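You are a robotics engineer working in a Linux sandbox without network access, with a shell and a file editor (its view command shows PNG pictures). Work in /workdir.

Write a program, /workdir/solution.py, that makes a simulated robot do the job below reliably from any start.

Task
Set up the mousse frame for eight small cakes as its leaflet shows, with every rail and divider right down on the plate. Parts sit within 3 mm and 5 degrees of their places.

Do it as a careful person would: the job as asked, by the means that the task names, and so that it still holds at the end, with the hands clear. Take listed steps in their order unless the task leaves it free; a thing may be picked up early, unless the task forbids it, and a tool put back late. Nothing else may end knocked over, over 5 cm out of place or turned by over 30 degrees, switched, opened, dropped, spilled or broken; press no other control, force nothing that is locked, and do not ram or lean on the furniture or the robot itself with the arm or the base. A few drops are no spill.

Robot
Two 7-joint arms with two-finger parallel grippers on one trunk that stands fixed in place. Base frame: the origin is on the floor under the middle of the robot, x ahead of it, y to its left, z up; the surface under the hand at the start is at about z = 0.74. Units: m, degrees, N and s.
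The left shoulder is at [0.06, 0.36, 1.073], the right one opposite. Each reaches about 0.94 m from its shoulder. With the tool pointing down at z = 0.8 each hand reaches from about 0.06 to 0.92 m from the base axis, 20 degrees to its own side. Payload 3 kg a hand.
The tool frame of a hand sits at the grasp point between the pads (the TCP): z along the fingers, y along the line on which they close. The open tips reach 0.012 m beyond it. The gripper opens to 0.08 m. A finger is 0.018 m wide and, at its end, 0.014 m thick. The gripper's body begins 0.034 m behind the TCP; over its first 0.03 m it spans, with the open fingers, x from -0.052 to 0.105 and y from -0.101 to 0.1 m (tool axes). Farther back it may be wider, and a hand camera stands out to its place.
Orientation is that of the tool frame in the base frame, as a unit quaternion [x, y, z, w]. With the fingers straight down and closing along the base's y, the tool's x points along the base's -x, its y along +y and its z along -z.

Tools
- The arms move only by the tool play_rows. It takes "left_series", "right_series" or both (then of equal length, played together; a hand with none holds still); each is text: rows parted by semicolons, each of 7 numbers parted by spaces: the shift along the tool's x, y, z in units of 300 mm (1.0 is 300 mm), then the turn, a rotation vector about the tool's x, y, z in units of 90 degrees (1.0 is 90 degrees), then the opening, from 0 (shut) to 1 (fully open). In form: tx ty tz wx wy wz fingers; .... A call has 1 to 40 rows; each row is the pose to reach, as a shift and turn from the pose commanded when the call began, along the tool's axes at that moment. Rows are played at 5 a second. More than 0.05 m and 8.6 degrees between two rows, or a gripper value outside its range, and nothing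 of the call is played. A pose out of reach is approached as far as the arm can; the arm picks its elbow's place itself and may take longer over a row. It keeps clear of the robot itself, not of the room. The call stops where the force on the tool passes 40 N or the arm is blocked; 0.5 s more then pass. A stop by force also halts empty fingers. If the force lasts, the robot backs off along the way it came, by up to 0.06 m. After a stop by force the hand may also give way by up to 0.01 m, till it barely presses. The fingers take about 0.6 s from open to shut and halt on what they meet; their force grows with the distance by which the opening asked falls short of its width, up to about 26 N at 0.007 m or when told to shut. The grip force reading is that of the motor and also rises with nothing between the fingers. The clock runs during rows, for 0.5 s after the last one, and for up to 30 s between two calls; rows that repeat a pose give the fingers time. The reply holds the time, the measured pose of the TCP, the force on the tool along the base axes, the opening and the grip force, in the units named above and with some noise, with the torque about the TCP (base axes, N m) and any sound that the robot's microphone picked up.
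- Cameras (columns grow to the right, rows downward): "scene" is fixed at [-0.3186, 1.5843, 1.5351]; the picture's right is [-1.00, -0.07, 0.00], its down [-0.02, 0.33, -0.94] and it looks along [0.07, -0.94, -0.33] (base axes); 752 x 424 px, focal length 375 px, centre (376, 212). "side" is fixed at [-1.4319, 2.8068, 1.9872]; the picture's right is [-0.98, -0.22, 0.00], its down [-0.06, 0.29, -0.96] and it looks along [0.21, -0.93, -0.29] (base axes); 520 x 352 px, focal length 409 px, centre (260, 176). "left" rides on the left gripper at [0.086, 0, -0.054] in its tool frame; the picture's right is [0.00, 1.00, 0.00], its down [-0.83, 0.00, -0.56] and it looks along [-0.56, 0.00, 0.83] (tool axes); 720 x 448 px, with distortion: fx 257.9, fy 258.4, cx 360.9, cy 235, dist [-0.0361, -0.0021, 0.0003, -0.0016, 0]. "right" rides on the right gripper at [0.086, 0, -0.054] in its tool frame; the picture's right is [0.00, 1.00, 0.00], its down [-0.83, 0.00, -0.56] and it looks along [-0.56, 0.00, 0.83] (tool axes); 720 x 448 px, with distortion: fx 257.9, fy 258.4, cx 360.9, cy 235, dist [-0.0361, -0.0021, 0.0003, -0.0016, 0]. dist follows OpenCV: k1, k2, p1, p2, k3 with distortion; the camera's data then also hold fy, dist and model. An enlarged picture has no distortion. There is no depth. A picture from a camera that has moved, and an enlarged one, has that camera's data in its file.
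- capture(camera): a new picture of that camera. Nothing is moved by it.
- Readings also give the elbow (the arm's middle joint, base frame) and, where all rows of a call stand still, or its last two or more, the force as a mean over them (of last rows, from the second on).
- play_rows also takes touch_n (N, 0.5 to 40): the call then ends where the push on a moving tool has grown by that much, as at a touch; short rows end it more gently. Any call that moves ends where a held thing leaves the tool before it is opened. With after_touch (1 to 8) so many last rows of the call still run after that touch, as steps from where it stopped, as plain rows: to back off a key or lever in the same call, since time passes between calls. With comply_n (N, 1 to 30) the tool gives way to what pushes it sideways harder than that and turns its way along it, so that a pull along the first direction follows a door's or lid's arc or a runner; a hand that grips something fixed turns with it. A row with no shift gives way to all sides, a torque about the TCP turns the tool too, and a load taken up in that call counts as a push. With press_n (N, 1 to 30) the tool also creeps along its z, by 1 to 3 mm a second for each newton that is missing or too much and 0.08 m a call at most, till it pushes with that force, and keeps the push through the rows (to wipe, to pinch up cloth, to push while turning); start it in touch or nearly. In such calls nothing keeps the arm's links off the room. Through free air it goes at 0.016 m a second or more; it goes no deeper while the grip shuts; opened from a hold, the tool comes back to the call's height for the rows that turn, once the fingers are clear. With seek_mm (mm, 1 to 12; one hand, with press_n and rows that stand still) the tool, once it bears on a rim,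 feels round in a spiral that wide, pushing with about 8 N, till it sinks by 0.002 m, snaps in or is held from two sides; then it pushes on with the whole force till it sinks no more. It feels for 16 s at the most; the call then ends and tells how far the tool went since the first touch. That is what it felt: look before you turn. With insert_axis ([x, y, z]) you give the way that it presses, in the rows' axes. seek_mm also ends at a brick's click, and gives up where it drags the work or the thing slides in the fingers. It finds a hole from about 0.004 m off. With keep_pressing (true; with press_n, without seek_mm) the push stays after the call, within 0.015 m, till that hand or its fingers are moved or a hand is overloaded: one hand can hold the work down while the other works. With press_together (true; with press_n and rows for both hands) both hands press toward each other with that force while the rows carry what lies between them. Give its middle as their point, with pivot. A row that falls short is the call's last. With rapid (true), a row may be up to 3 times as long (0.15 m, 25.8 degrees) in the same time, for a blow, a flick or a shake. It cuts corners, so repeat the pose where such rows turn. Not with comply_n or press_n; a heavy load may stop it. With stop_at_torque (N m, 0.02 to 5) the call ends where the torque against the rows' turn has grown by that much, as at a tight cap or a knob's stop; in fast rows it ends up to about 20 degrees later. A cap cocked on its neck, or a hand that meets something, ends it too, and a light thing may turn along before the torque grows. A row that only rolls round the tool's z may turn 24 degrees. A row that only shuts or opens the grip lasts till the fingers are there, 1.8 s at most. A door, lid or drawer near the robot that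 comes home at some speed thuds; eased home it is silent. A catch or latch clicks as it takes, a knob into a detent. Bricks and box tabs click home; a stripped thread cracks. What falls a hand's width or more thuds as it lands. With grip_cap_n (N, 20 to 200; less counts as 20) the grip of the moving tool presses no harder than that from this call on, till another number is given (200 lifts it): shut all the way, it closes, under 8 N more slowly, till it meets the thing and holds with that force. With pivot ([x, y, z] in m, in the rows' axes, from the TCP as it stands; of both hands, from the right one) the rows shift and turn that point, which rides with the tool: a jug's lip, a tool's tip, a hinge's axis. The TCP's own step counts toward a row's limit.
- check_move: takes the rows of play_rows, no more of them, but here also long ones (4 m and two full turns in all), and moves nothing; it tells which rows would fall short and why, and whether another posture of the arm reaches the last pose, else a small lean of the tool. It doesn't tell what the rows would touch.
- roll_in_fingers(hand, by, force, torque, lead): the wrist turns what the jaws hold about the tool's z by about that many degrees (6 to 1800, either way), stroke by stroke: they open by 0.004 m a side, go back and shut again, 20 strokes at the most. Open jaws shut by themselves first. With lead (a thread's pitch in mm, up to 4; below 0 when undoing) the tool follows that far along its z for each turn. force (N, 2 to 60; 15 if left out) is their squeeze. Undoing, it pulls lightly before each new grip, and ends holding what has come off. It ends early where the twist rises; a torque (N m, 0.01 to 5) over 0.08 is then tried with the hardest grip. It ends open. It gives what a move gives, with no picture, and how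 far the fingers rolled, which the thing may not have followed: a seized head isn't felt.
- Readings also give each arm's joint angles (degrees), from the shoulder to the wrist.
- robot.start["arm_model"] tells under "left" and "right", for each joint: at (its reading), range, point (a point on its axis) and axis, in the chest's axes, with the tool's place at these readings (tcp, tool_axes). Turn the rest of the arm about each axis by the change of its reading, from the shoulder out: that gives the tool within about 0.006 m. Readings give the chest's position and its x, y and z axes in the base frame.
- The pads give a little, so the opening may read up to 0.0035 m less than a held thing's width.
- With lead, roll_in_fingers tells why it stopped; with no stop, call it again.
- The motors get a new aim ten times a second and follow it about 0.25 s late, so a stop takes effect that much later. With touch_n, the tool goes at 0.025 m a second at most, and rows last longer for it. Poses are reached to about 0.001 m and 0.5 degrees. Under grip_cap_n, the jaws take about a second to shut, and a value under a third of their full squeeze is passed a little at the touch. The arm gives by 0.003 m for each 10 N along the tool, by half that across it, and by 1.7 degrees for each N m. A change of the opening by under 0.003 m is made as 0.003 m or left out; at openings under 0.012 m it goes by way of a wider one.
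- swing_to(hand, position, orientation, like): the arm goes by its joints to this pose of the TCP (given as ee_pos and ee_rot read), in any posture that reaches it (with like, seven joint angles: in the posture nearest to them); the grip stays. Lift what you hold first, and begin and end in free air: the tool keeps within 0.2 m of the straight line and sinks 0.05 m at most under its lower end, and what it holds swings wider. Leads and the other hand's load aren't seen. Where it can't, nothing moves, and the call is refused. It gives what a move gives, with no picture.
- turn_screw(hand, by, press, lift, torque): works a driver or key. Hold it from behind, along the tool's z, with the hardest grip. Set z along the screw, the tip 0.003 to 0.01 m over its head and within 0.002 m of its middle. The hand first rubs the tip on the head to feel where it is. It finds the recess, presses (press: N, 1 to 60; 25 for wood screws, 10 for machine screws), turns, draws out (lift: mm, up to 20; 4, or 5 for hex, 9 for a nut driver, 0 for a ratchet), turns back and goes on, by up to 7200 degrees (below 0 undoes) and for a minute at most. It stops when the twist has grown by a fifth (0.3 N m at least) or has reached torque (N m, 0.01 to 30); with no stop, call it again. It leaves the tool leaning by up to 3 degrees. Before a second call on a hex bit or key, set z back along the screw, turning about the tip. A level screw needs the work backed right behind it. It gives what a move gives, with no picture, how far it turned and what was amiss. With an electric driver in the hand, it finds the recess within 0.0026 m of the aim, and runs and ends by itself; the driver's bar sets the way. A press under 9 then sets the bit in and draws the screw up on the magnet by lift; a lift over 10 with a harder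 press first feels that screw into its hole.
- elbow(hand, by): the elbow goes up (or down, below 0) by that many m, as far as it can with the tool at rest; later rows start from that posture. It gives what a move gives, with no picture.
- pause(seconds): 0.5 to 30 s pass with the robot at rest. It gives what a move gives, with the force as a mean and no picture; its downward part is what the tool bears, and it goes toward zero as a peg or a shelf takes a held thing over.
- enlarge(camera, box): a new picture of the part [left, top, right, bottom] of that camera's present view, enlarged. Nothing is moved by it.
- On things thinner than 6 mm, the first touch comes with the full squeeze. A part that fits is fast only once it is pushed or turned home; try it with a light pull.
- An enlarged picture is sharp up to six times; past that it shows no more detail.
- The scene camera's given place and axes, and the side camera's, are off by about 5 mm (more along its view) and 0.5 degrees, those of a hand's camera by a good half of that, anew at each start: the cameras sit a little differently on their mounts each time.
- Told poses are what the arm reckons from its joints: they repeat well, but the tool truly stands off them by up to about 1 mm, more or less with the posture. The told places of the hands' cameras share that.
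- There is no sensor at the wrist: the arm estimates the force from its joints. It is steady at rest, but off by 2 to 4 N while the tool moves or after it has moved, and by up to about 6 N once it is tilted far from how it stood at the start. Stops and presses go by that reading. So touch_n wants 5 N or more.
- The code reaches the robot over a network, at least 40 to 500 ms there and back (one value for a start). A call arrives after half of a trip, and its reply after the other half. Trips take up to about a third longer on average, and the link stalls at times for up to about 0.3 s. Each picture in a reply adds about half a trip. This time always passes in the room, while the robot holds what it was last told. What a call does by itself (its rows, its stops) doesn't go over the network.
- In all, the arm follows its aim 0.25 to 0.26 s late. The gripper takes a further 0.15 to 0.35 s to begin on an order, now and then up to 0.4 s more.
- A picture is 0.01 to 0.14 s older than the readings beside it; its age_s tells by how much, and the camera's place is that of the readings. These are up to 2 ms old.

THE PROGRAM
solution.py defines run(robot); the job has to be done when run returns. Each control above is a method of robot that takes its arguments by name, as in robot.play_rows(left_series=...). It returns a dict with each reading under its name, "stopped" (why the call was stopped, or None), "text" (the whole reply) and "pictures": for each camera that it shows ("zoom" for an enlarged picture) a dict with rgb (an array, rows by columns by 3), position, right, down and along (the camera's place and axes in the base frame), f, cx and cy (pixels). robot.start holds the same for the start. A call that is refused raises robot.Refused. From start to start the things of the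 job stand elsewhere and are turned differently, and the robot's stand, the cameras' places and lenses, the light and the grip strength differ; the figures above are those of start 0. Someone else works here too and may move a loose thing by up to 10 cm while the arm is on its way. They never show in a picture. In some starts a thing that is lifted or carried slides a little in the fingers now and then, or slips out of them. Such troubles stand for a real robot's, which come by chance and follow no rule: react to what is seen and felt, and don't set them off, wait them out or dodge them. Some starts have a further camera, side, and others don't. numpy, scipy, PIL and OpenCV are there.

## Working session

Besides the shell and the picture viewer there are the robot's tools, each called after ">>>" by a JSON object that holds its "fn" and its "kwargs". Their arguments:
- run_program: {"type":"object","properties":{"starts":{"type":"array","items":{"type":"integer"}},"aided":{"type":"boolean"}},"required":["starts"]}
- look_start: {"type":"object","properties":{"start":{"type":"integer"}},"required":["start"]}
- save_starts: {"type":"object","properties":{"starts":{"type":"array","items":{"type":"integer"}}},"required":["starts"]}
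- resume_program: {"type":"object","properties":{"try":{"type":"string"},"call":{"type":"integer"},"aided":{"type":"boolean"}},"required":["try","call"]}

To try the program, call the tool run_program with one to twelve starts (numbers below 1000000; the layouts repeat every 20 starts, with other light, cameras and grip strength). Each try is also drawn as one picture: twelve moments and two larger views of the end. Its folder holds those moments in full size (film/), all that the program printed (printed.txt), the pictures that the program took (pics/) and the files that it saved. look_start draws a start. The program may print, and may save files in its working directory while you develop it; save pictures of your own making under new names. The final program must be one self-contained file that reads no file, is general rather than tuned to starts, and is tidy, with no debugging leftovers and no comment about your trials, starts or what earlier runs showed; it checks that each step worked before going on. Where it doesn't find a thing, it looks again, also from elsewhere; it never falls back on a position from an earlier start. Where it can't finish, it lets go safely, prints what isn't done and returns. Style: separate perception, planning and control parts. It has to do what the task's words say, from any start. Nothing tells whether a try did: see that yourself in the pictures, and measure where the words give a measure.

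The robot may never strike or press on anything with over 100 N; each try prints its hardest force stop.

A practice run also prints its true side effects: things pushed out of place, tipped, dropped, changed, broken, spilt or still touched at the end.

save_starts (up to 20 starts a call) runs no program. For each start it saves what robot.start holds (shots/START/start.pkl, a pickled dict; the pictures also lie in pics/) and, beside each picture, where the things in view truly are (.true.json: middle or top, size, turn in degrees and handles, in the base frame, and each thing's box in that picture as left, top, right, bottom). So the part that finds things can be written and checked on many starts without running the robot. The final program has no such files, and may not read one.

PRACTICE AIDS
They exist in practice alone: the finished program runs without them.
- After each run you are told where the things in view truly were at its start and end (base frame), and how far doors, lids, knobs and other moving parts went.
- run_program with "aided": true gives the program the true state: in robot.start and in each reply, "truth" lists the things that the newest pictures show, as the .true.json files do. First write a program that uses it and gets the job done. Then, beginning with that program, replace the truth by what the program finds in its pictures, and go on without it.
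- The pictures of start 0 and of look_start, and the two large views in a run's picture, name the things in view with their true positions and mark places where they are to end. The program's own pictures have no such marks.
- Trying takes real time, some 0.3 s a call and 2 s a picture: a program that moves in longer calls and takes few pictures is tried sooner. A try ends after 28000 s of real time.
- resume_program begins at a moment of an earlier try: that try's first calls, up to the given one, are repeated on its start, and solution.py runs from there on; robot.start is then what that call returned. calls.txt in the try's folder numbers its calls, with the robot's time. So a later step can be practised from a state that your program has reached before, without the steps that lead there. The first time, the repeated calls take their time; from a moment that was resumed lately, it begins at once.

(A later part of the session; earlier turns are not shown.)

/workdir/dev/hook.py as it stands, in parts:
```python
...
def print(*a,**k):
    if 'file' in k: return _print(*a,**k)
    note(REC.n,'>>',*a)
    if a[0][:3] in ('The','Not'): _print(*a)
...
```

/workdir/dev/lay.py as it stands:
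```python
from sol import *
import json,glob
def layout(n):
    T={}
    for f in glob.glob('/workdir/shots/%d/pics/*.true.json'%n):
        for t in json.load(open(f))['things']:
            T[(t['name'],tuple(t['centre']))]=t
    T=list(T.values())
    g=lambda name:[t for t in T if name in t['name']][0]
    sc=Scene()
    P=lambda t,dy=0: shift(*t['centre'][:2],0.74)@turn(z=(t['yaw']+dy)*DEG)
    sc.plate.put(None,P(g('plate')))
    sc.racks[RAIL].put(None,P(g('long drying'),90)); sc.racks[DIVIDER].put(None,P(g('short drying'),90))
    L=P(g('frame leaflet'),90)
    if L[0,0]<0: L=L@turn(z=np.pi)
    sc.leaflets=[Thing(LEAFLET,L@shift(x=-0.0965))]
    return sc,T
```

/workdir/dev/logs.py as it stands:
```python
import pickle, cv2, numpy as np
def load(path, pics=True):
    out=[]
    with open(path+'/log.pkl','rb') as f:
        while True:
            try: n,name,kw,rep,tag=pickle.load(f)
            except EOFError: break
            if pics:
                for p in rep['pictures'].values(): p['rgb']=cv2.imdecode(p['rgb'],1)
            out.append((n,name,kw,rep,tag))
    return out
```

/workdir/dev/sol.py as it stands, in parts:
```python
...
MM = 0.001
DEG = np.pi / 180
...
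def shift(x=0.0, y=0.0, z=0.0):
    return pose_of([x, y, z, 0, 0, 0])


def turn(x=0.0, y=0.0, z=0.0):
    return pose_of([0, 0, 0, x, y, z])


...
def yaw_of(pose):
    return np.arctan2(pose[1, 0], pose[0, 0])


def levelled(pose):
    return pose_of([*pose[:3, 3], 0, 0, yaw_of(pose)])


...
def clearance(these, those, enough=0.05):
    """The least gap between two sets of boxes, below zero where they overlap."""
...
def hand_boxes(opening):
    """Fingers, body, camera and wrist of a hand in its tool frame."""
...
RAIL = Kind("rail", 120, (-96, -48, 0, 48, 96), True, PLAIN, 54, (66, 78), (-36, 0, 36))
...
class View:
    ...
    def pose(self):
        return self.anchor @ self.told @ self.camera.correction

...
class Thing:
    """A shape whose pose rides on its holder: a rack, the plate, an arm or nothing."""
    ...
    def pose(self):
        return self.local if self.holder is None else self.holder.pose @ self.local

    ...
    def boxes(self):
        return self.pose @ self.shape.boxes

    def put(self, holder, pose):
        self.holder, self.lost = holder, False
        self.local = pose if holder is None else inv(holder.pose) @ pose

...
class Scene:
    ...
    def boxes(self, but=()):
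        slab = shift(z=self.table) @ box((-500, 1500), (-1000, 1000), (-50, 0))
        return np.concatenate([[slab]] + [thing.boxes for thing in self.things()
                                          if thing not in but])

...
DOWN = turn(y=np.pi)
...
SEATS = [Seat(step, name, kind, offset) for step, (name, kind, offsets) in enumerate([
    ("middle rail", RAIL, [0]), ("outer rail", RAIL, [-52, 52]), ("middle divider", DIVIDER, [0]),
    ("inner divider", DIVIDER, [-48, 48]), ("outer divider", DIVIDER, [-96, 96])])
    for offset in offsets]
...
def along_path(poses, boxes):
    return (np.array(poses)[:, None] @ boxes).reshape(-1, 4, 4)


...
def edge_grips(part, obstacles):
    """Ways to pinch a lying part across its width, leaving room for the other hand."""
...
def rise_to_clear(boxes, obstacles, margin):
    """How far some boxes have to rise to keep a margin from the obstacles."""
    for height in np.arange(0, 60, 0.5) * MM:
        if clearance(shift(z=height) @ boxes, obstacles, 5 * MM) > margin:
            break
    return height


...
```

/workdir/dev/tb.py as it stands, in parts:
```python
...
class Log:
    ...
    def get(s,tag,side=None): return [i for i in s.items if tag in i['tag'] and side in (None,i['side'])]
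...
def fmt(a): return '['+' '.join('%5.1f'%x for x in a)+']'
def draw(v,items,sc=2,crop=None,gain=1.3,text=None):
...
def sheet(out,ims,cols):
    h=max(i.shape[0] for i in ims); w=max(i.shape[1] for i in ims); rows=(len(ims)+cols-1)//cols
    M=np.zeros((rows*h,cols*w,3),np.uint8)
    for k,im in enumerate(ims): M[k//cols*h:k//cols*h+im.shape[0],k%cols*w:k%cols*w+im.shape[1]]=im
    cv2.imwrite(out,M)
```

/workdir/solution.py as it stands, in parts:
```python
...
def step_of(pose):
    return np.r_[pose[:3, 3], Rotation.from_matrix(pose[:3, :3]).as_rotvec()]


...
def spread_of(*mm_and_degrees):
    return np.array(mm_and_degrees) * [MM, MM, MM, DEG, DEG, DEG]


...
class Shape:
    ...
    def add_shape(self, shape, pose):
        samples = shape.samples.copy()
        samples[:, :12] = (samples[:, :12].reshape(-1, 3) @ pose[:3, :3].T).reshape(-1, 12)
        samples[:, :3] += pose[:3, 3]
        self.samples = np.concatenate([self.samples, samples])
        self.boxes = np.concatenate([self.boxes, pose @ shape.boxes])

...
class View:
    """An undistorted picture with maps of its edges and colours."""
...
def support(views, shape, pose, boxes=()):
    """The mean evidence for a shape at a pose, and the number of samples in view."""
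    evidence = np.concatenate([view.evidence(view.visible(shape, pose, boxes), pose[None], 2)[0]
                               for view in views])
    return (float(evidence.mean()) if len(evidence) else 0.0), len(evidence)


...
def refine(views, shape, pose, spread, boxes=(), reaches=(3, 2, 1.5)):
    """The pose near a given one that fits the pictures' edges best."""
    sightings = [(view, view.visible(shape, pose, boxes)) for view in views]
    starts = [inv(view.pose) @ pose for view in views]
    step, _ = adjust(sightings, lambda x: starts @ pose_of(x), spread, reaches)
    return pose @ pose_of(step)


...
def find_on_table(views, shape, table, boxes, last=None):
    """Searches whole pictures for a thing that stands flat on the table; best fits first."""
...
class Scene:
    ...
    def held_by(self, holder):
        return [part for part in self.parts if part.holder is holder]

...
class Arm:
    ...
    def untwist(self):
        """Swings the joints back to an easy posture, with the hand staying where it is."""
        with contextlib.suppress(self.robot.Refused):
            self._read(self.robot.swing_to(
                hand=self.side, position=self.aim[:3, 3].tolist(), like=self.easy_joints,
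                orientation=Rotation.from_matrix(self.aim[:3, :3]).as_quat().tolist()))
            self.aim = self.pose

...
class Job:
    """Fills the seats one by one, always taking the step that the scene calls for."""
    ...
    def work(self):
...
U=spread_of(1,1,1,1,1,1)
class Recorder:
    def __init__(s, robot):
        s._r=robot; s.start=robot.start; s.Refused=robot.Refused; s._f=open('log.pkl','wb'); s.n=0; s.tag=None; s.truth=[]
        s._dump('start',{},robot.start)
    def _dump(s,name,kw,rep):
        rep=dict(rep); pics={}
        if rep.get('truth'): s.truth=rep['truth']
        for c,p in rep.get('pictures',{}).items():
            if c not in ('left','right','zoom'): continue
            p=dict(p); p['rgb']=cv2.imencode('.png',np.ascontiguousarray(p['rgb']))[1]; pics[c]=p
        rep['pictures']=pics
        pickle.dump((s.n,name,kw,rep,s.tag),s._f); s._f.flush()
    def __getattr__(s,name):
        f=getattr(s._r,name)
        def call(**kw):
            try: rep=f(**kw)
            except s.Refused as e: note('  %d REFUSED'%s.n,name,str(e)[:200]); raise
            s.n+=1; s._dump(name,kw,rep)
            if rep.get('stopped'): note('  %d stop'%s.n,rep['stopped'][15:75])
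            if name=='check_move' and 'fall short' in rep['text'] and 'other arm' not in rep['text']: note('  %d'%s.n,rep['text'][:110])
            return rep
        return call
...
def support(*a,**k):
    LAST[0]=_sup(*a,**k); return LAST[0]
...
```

```bash
cd /workdir/dev; cat sheet.py; sed -n 1,16p ../runs/013_start27/notes.txt | cut -c1-200; python3 sheet.py a.png 013_start27 3 0.75 all 48 75
```

```text
import sys, cv2, numpy as np
from logs import load
# usage: sheet.py out run cols scale pattern [first last]
out,run,cols,sc,pat=sys.argv[1],sys.argv[2],int(sys.argv[3]),float(sys.argv[4]),sys.argv[5]
L=load('../runs/'+run)
ims=[]
for n,name,kw,rep,tag in L:
    for c,p in rep['pictures'].items():
        if any(q in str(tag) for q in pat.split(',')) or pat=='all':
            im=p['rgb'][::-1,::-1,::-1].copy()
            im=cv2.resize(im,None,fx=sc,fy=sc,interpolation=cv2.INTER_AREA if sc<1 else cv2.INTER_CUBIC)
            cv2.putText(im,'%d %s %s'%(n,c,tag),(5,20),0,0.6,(0,255,255),2); ims.append(im)
if len(sys.argv)>6: ims=ims[int(sys.argv[6]):int(sys.argv[7])]
h=max(i.shape[0] for i in ims); w=max(i.shape[1] for i in ims)
rows=(len(ims)+cols-1)//cols
M=np.zeros((rows*h,cols*w,3),np.uint8)
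for k,im in enumerate(ims): M[k//cols*h:k//cols*h+im.shape[0],k%cols*w:k%cols*w+im.shape[1]]=im
cv2.imwrite(out,M); print(len(ims))
leaflets ['[79.8 -1.6 -80.5]']
cal right [-0.6 -0.9 3.6 -0.5 0.2 1.8] table 0.7404
cal left [-0.4 -1.2 -5.7 1.0 -2.2 1.4] table 0.7390
39 middle rail
  47 stop 4 (left hand): the held thing left the tool; the commanded p
47 >> middle rail: the rail slipped out of the fingers
  56 loose True 0.69/828 [615.4 237.3 759.4] yaw 7 tilt 90 T[0.4 0.3 -0.6] tilt 90
  56 pick_up False
  59 right hand would fall short: row 6, 7 (row 6: the arm is stretched; short by 0.011 m and 1.0 degrees; no clear
  65 drag True
  74 loose True 0.59/826 [618.9 209.1 751.3] yaw 6 tilt 120 T[-0.1 0.1 -0.7] tilt 119
  74 pick_up False
  74 drag False
  88 INDUCED DROP 5/9
88 >> middle rail: the rail slipped out of the fingers
  97 loose True 0.60/819 [618.9 209.2 751.0] yaw 6 tilt 119 T[-0.1 0.2 -1.0] tilt 119
27
```

View /workdir/dev/a.png

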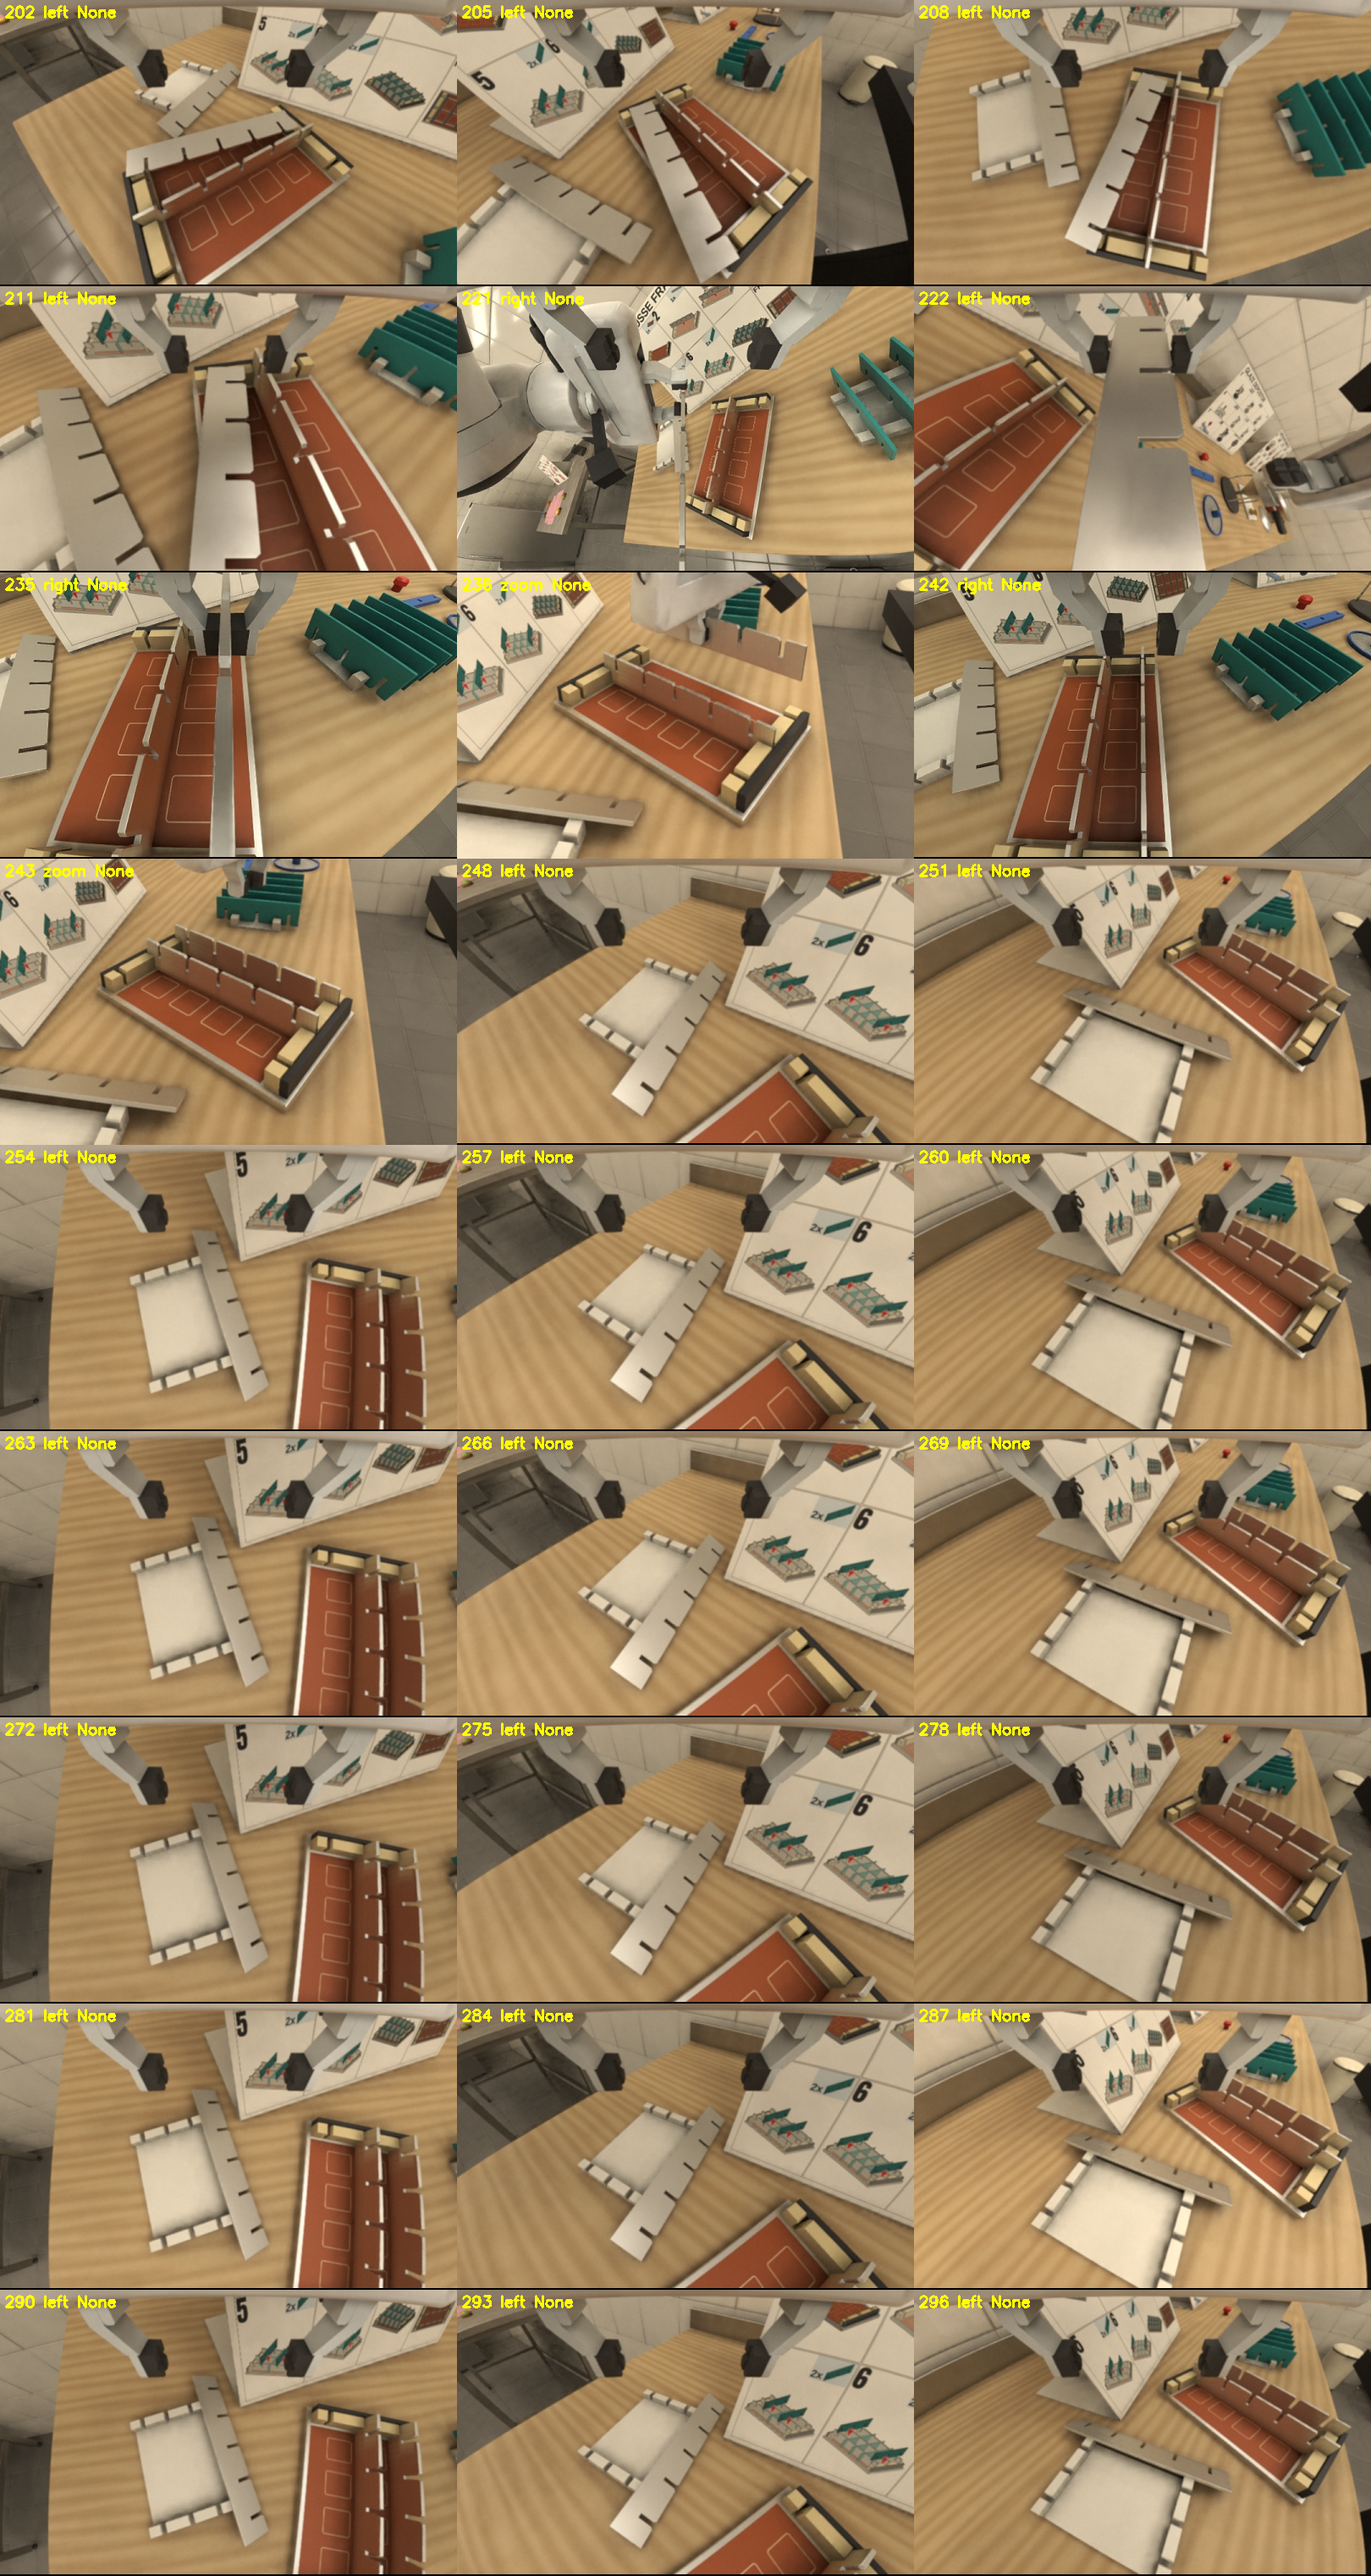

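```bash
cd /workdir/dev; cat > t8.py <<'E'
from lay import *
import time
sc,T=layout(7)
rails=[p for p in sc.parts if p.kind is RAIL]
for p,s in zip(rails[:2],SEATS): p.put(sc.plate,sc.plate.pose@s.local)
part=rails[2]
part.put(None,shift(.619,.209,.7523)@turn(z=6*DEG)@turn(x=120*DEG))
print(part.pose.round(3), sc.racks[RAIL].pose[:3,3], yaw_of(sc.racks[RAIL].pose)/DEG, sc.leaflets[0].pose[:3,3])
scene=sc
obstacles, fingers = scene.boxes(but=[part]), hand_boxes(0)
lifted = shift(z=2.5 * MM) @ part.boxes
needed = min(0.0, clearance(lifted, obstacles)) - 0.5 * MM
print('needed',needed,clearance(part.boxes,obstacles))
ridge = 20 * MM * np.sign(part.pose[2, 2]) * (abs(part.pose[2, 2]) > 0.7)
touches = [levelled(part.pose @ shift(share * part.kind.half, 0, ridge)) @ turn(z=angle * DEG)
           @ DOWN for share in (0, -0.3, 0.3, -0.6, 0.6) for angle in (90, -90, 0, 180)]
touches = [shift(z=rise_to_clear(tool @ fingers, part.boxes, 0)) @ tool for tool in touches]
print([round(clearance(t@fingers,obstacles)*1000,1) for t in touches])
for distance, angle in itertools.product((0.03, 0.055, 0.08), (90, -90, 45, -45, 135, -135, 0, 180)):
    way = turn(z=yaw_of(part.pose) + angle * DEG)[:3, 0] * distance
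    path = np.array([shift(*way * share) for share in np.linspace(0, 1, 9)])
    c=clearance(along_path(path, lifted), obstacles)
    moved = Thing(part.shape, path[-1] @ part.pose, kind=part.kind)
    flat = shift(z=scene.table + 2 * MM - moved.pose[2, 3]) @ levelled(moved.pose) @ turn(x=np.pi / 2)
    fc=clearance(flat @ part.shape.boxes, obstacles[1:])
    if fc > 0: moved.put(None, flat)
    print(distance,angle,round(c*1000,1),round(fc*1000,1),len(list(itertools.islice(edge_grips(moved, obstacles),3))),sum(clearance(along_path(path @ touch, fingers), obstacles) > 1.5 * MM for touch in touches))
E
python3 t8.py
```

```text
[[ 0.995  0.052  0.091  0.619]
 [ 0.105 -0.497 -0.861  0.209]
 [ 0.     0.866 -0.5    0.752]
 [ 0.     0.     0.     1.   ]] [0.61  0.279 0.74 ] 6.000000000000001 [ 0.70543913 -0.0334302   0.74      ]
needed -0.0005 0.0005679491924311594
[np.float64(12.6), np.float64(12.6), np.float64(16.8), np.float64(16.8), np.float64(14.3), np.float64(14.3), np.float64(16.8), np.float64(16.8), np.float64(11.3), np.float64(11.3), np.float64(16.8), np.float64(16.8), np.float64(7.6), np.float64(7.6), np.float64(4.8), np.float64(4.8), np.float64(7.2), np.float64(2.7), np.float64(-6.9), np.float64(-6.9)]
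0.03 90 -10.6 -4.0 0 18
0.03 -90 -10.3 -5.8 0 10
0.03 45 -4.7 -4.0 0 16
0.03 -45 -4.3 -4.0 0 6
0.03 135 -6.1 -4.0 0 18
0.03 -135 -1.5 -3.2 0 11
0.03 0 3.1 -3.4 0 14
0.03 180 3.1 -3.4 0 18
0.055 90 -10.8 -4.0 0 18
0.055 -90 -17.8 -5.8 0 10
0.055 45 -10.3 -4.0 0 14
0.055 -45 -16.8 -5.8 0 6
0.055 135 -8.6 -4.0 0 18
0.055 -135 -8.3 -4.0 0 11
0.055 0 3.1 -3.4 0 12
0.055 180 3.1 -3.4 0 18
0.08 90 -10.8 -4.0 0 18
0.08 -90 -28.3 -5.8 0 10
0.08 45 -10.8 -4.0 0 13
0.08 -45 -23.2 -5.8 0 2
0.08 135 -10.8 -4.0 0 18
0.08 -135 -13.1 -5.8 0 11
0.08 0 3.1 -3.4 0 8
0.08 180 -5.3 -4.0 0 18
```

```bash
cd /workdir; grep -h -A3 -E "pinch \[-?(108|80)" runs/*/notes.txt | cut -c1-150 | head -30; echo; grep -h -E "grip (left|right) pinch" runs/0{07,1}*/notes.txt | awk '{print $5,$6,$7,$8,$9,$10,$12}' | sort | uniq -c | sort -rn | head -30
```

```text
      2 [-58.0 -11.5 0.0 90.0 -0.0 -0.0] 50
      2 [-58.0 -10.0 0.0 90.0 -0.0 -0.0] 50
      1 [58.0 -11.5 0.0 90.0 -0.0 -0.0] 45
      1 [58.0 -11.5 0.0 -0.0 127.3 -127.3] 50
      1 [-58.0 5.0 0.0 -90.0 -0.0 0.0] 50
      1 [-58.0 5.0 -0.0 -90.0 -0.0 0.0] 50
      1 [-58.0 11.5 0.0 0.0 127.3 127.3] 50
      1 [-58.0 10.0 0.0 -90.0 -0.0 0.0] 50
      1 [-58.0 -5.0 0.0 90.0 -0.0 -0.0] 50
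      1 [-58.0 -5.0 0.0 -0.0 127.3 -127.3] 50
      1 [-58.0 -5.0 -0.0 90.0 -0.0 -0.0] 50
      1 [-58.0 -5.0 -0.0 0.0 -127.3 127.3] 50
      1 [-58.0 -11.5 0.0 90.0 -0.0 -0.0] 45
      1 [-58.0 -10.0 0.0 -0.0 127.3 -127.3] 50
      1 [-58.0 -10.0 -0.0 90.0 -0.0 -0.0] 50grep: runs/007*/notes.txt: No such file or directory
```

```bash
cd /workdir/dev; cat > t9.py <<'E'
from logs import load
import sys
L=load('/workdir/runs/'+sys.argv[1],False)
for n,name,kw,rep,tag in L[int(sys.argv[2]):int(sys.argv[3])]:
    o={k:v for k,v in kw.items() if 'series' not in k}
    side=[k[:-7] for k in kw if 'series' in k]
    if name=='play_rows':
        s=side[0]; print(n,s,len(kw[s+'_series'].split(';')),kw[s+'_series'].split(';')[-1].split()[-1],o,rep[s+'_ee_pos'],rep[s+'_wrist_force'],rep[s+'_finger_gap'],rep[s+'_finger_force'],(rep['stopped'] or '')[:200])
    else: print(n,name,side,str(o)[:80])
E
python3 t9.py 013_start21 277 285; python3 t9.py 013_start21 296 303;  python3 t9.py 013_start21 316 323
```

```text
277 right 19 0.62500 {} [0.404, -0.1014, 0.8013] [0.3, -0.7, 1.1] 0.0515 0.0 
278 capture [] {'camera': 'right'}
279 check_move ['right'] {}
280 right 1 0.62500 {} [0.4016, -0.0947, 0.7863] [0.7, -2.0, 0.2] 0.0515 0.1 
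281 right 4 0.62500 {'touch_n': 14} [0.4004, -0.0808, 0.7553] [0.7, -0.9, -0.6] 0.0515 0.1 stopped in row 4 (right hand): the force on the tool passed its limit at 40 N (the readings are from after the stop); the commanded pose is now the measured one
282 right 1 0.00000 {'grip_cap_n': 200} [0.4003, -0.0809, 0.7553] [0.8, -1.0, -0.5] 0.0387 40.1 
283 right 4 0.00000 {} [0.4, -0.0813, 0.8203] [0.7, -0.6, 0.0] 0.0077 0.2 stopped in row 4 (right hand): the held thing left the tool; the commanded pose is now the measured one
284 right 20 0.00000 {} [0.4503, -0.4002, 1.0596] [-0.1, -1.6, 0.5] 0.0 31.3 
296 right 18 0.62500 {} [0.4003, -0.1013, 0.8006] [0.0, -0.5, 0.2] 0.0499 0.1 
297 capture [] {'camera': 'right'}
298 check_move ['right'] {}
299 right 1 0.62500 {} [0.3992, -0.0949, 0.7867] [-0.7, -0.4, 0.8] 0.0499 0.2 
300 right 4 0.62500 {'touch_n': 14} [0.3971, -0.0815, 0.7554] [-0.1, -0.7, 2.0] 0.0496 0.1 stopped in row 4 (right hand): the force on the tool passed its limit at 40 N (the readings are from after the stop); the commanded pose is now the measured one
301 right 1 0.00000 {'grip_cap_n': 200} [0.3969, -0.0815, 0.7556] [0.2, -0.8, -1.3] 0.0387 39.6 
302 right 4 0.00000 {} [0.3969, -0.0825, 0.8256] [0.9, -0.4, 0.7] 0.0077 0.1 stopped in row 4 (right hand): the held thing left the tool; the commanded pose is now the measured one
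316 capture [] {'camera': 'right'}
317 check_move ['right'] {}
318 right 1 0.62500 {} [0.3975, -0.0933, 0.7858] [-0.7, -0.9, 1.2] 0.0499 0.0 
319 right 4 0.62500 {'touch_n': 14} [0.3963, -0.0795, 0.7551] [0.1, -1.7, 1.5] 0.0499 0.1 stopped in row 4 (right hand): the force on the tool changed by as much as was asked; the commanded pose now lies on the row's line, as far along as the tool got
320 right 1 0.00000 {'grip_cap_n': 200} [0.3966, -0.0791, 0.7559] [0.6, -0.5, 3.7] 0.0387 40.4 
321 right 4 0.00000 {} [0.3974, -0.08, 0.8284] [0.5, -1.0, 0.2] 0.0387 39.5 
322 right 20 0.00000 {} [0.452, -0.3997, 1.0597] [-0.5, -1.8, 0.8] 0.0387 39.8 
```

```bash
cd /workdir/dev; grep -n -E "stand|cal" ../runs/013_start28/notes.txt | head -12; cat > t10.py <<'E'
from logs import load
import sys,cv2,numpy as np
from tb import sheet
L=load('/workdir/runs/'+sys.argv[1],True)
ims=[]
for n in map(int,sys.argv[2:]):
    for c,p in L[n][3]['pictures'].items():
        im=p['rgb'][::-1,::-1,::-1].copy(); cv2.putText(im,'%d %s'%(n,c),(5,20),0,0.6,(0,255,255),2); ims.append(im)
    print(n,[(t['name'][:9],list(map(float,t['centre'])),t['yaw'],t['tilt']) for t in L[n][3].get('truth',[]) if 'teal' in t['name'] or 'short' in t['name']])
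sheet('a.png',ims,2)
E
python3 t10.py 013_start28 254 257
```

```text
2:cal right [-2.0 0.6 3.0 -3.4 -0.0 -3.5] table 0.7408
3:cal left [-0.4 -3.3 -3.0 2.3 -1.4 3.8] table 0.7387
39:  254 stand rack False 0.37/611
40:  257 stand rack True 0.42/683
42:  260 stand rack False 0.37/612
43:  263 stand rack True 0.42/683
45:  266 stand rack False 0.38/613
46:  269 stand rack True 0.42/683
48:  272 stand rack False 0.38/612
49:  275 stand rack False 0.41/683
51:  282 stand rack False 0.37/606
52:  285 stand rack True 0.41/683
254 [('teal divi', [0.456, 0.145, 0.769], 109.0, 0), ('teal divi', [0.411, 0.13, 0.769], -72.0, 0), ('teal divi', [0.564, -0.13, 0.766], 31.0, 0), ('teal divi', [0.583, -0.161, 0.766], 31.0, 0), ('teal divi', [0.601, -0.191, 0.766], 31.0, 0), ('short dry', [0.564, -0.13, 0.749], -59.0, 0)]
257 [('teal divi', [0.456, 0.145, 0.769], 109.0, 0), ('teal divi', [0.411, 0.13, 0.769], -72.0, 0), ('teal divi', [0.564, -0.13, 0.766], 31.0, 0), ('teal divi', [0.583, -0.161, 0.766], 31.0, 0), ('teal divi', [0.601, -0.191, 0.766], 31.0, 0), ('short dry', [0.564, -0.13, 0.749], -59.0, 0)]
```

View /workdir/dev/a.png

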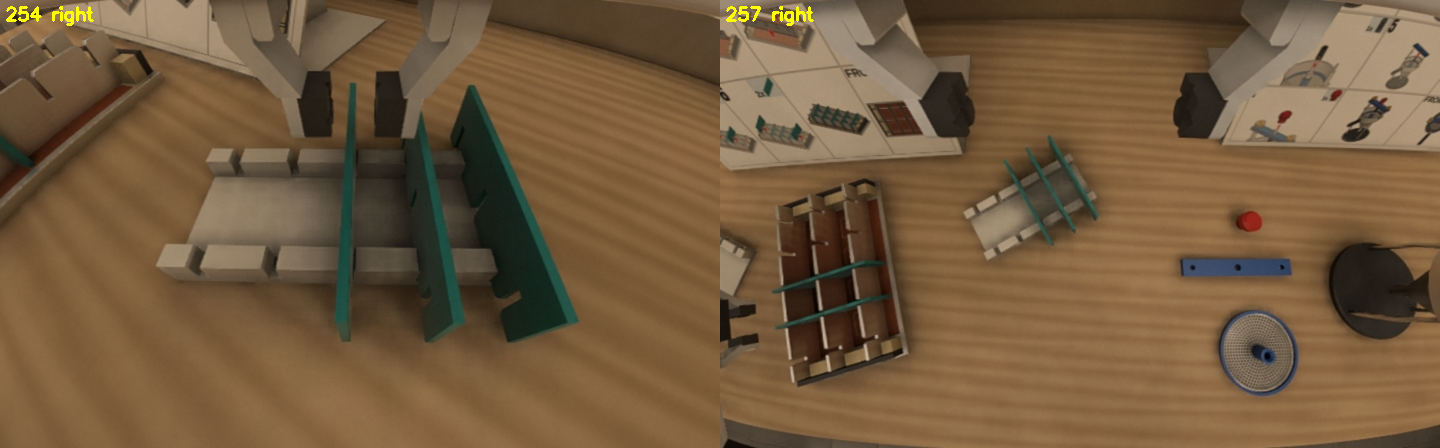

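```bash
cd /workdir/dev; cat > rp.py <<'E'
"""Replays a logged try through a given solution file, as long as the calls are the same."""
import sys, types, cv2, numpy as np
from logs import load
class Diverged(BaseException): pass
class Fake:
    class Refused(Exception): pass
    def __init__(s,run,stop):
        s.L=load('/workdir/runs/'+run,False); s.n=0; s.stop=stop; s.start=s.dec(0)
    def dec(s,n):
        rep=dict(s.L[n][3]); rep['pictures']={c:dict(p,rgb=cv2.imdecode(p['rgb'],1)) for c,p in rep['pictures'].items()}
        return rep
    def __getattr__(s,name):
        def call(**kw):
            if s.n>=s.stop: raise Diverged('stop')
            if s.L[s.n+1][1]!=name:
                if name=='swing_to': raise s.Refused()
                raise Diverged('%d %s vs %s'%(s.n+1,name,s.L[s.n+1][1]))
            s.n+=1; return s.dec(s.n)
        return call
def replay(run,stop,path=None):
    import os
    os.makedirs('/tmp/rp',exist_ok=True); os.chdir('/tmp/rp')
    m=types.ModuleType('m'); exec(compile(open(path or '/workdir/runs/%s/solution.py'%run).read(),'m','exec'),m.__dict__)
    fake=Fake(run,stop)
    if hasattr(m,'Recorder'): m.Recorder._dump=lambda s,n,k,rep: rep.get('truth') and setattr(s,'truth',rep['truth']); m.REC=m.Recorder(fake); fake2=m.REC
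    else: fake2=fake
    job=m.Job(fake2)
    try: job.work()
    except Diverged as e: print('ended',e)
    os.chdir('/workdir/dev')
    return m,job,fake
E
cat > t11.py <<'E'
from rp import *
m,job,fake=replay('013_start28',254)
from tb import draw,sheet,fmt
sc=job.scene; rack=sc.racks[m.DIVIDER]
for p in sc.held_by(rack): print(fmt(m.step_of(p.local)/m.U))
print(fmt(m.step_of(rack.pose)/m.U))
arm=job.hands.right
v=m.View(fake.dec(254)['pictures']['right'],arm.camera,[*job.hands.left.boxes,*job.hands.right.boxes])
import copy
shape=copy.copy(rack.shape)
for p in sc.held_by(rack): shape.add_shape(p.shape,p.local)
bx=sc.boxes(but=[rack,*sc.held_by(rack)])
pose=m.find_on_table([v],shape,sc.table,bx,rack.pose)[0]
pose=m.refine([v],shape,m.levelled(pose),m.spread_of(3,3,2,.15,.15,1),bx)
print(fmt(m.step_of(pose)/m.U),m.support([v],shape,pose,bx))
sheet('a.png',[draw(v,[(shape,pose,bx)],2)],1)
E
time python3 t11.py
```

```text
ended stop
[ -0.3 -72.3  23.8  20.9  -0.1   0.5]
[ -0.6 -34.7  24.8  11.9  -0.2   0.8]
[  0.0  -2.9  24.7  -0.7  -0.3   0.2]
[564.1 -128.8 741.1   0.1   0.0  31.0]
[563.6 -126.5 739.9   0.0  -0.1  30.5] (0.37333208322525024, 611)
real	1m10.685s
user	1m10.896s
sys	0m0.276s
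```

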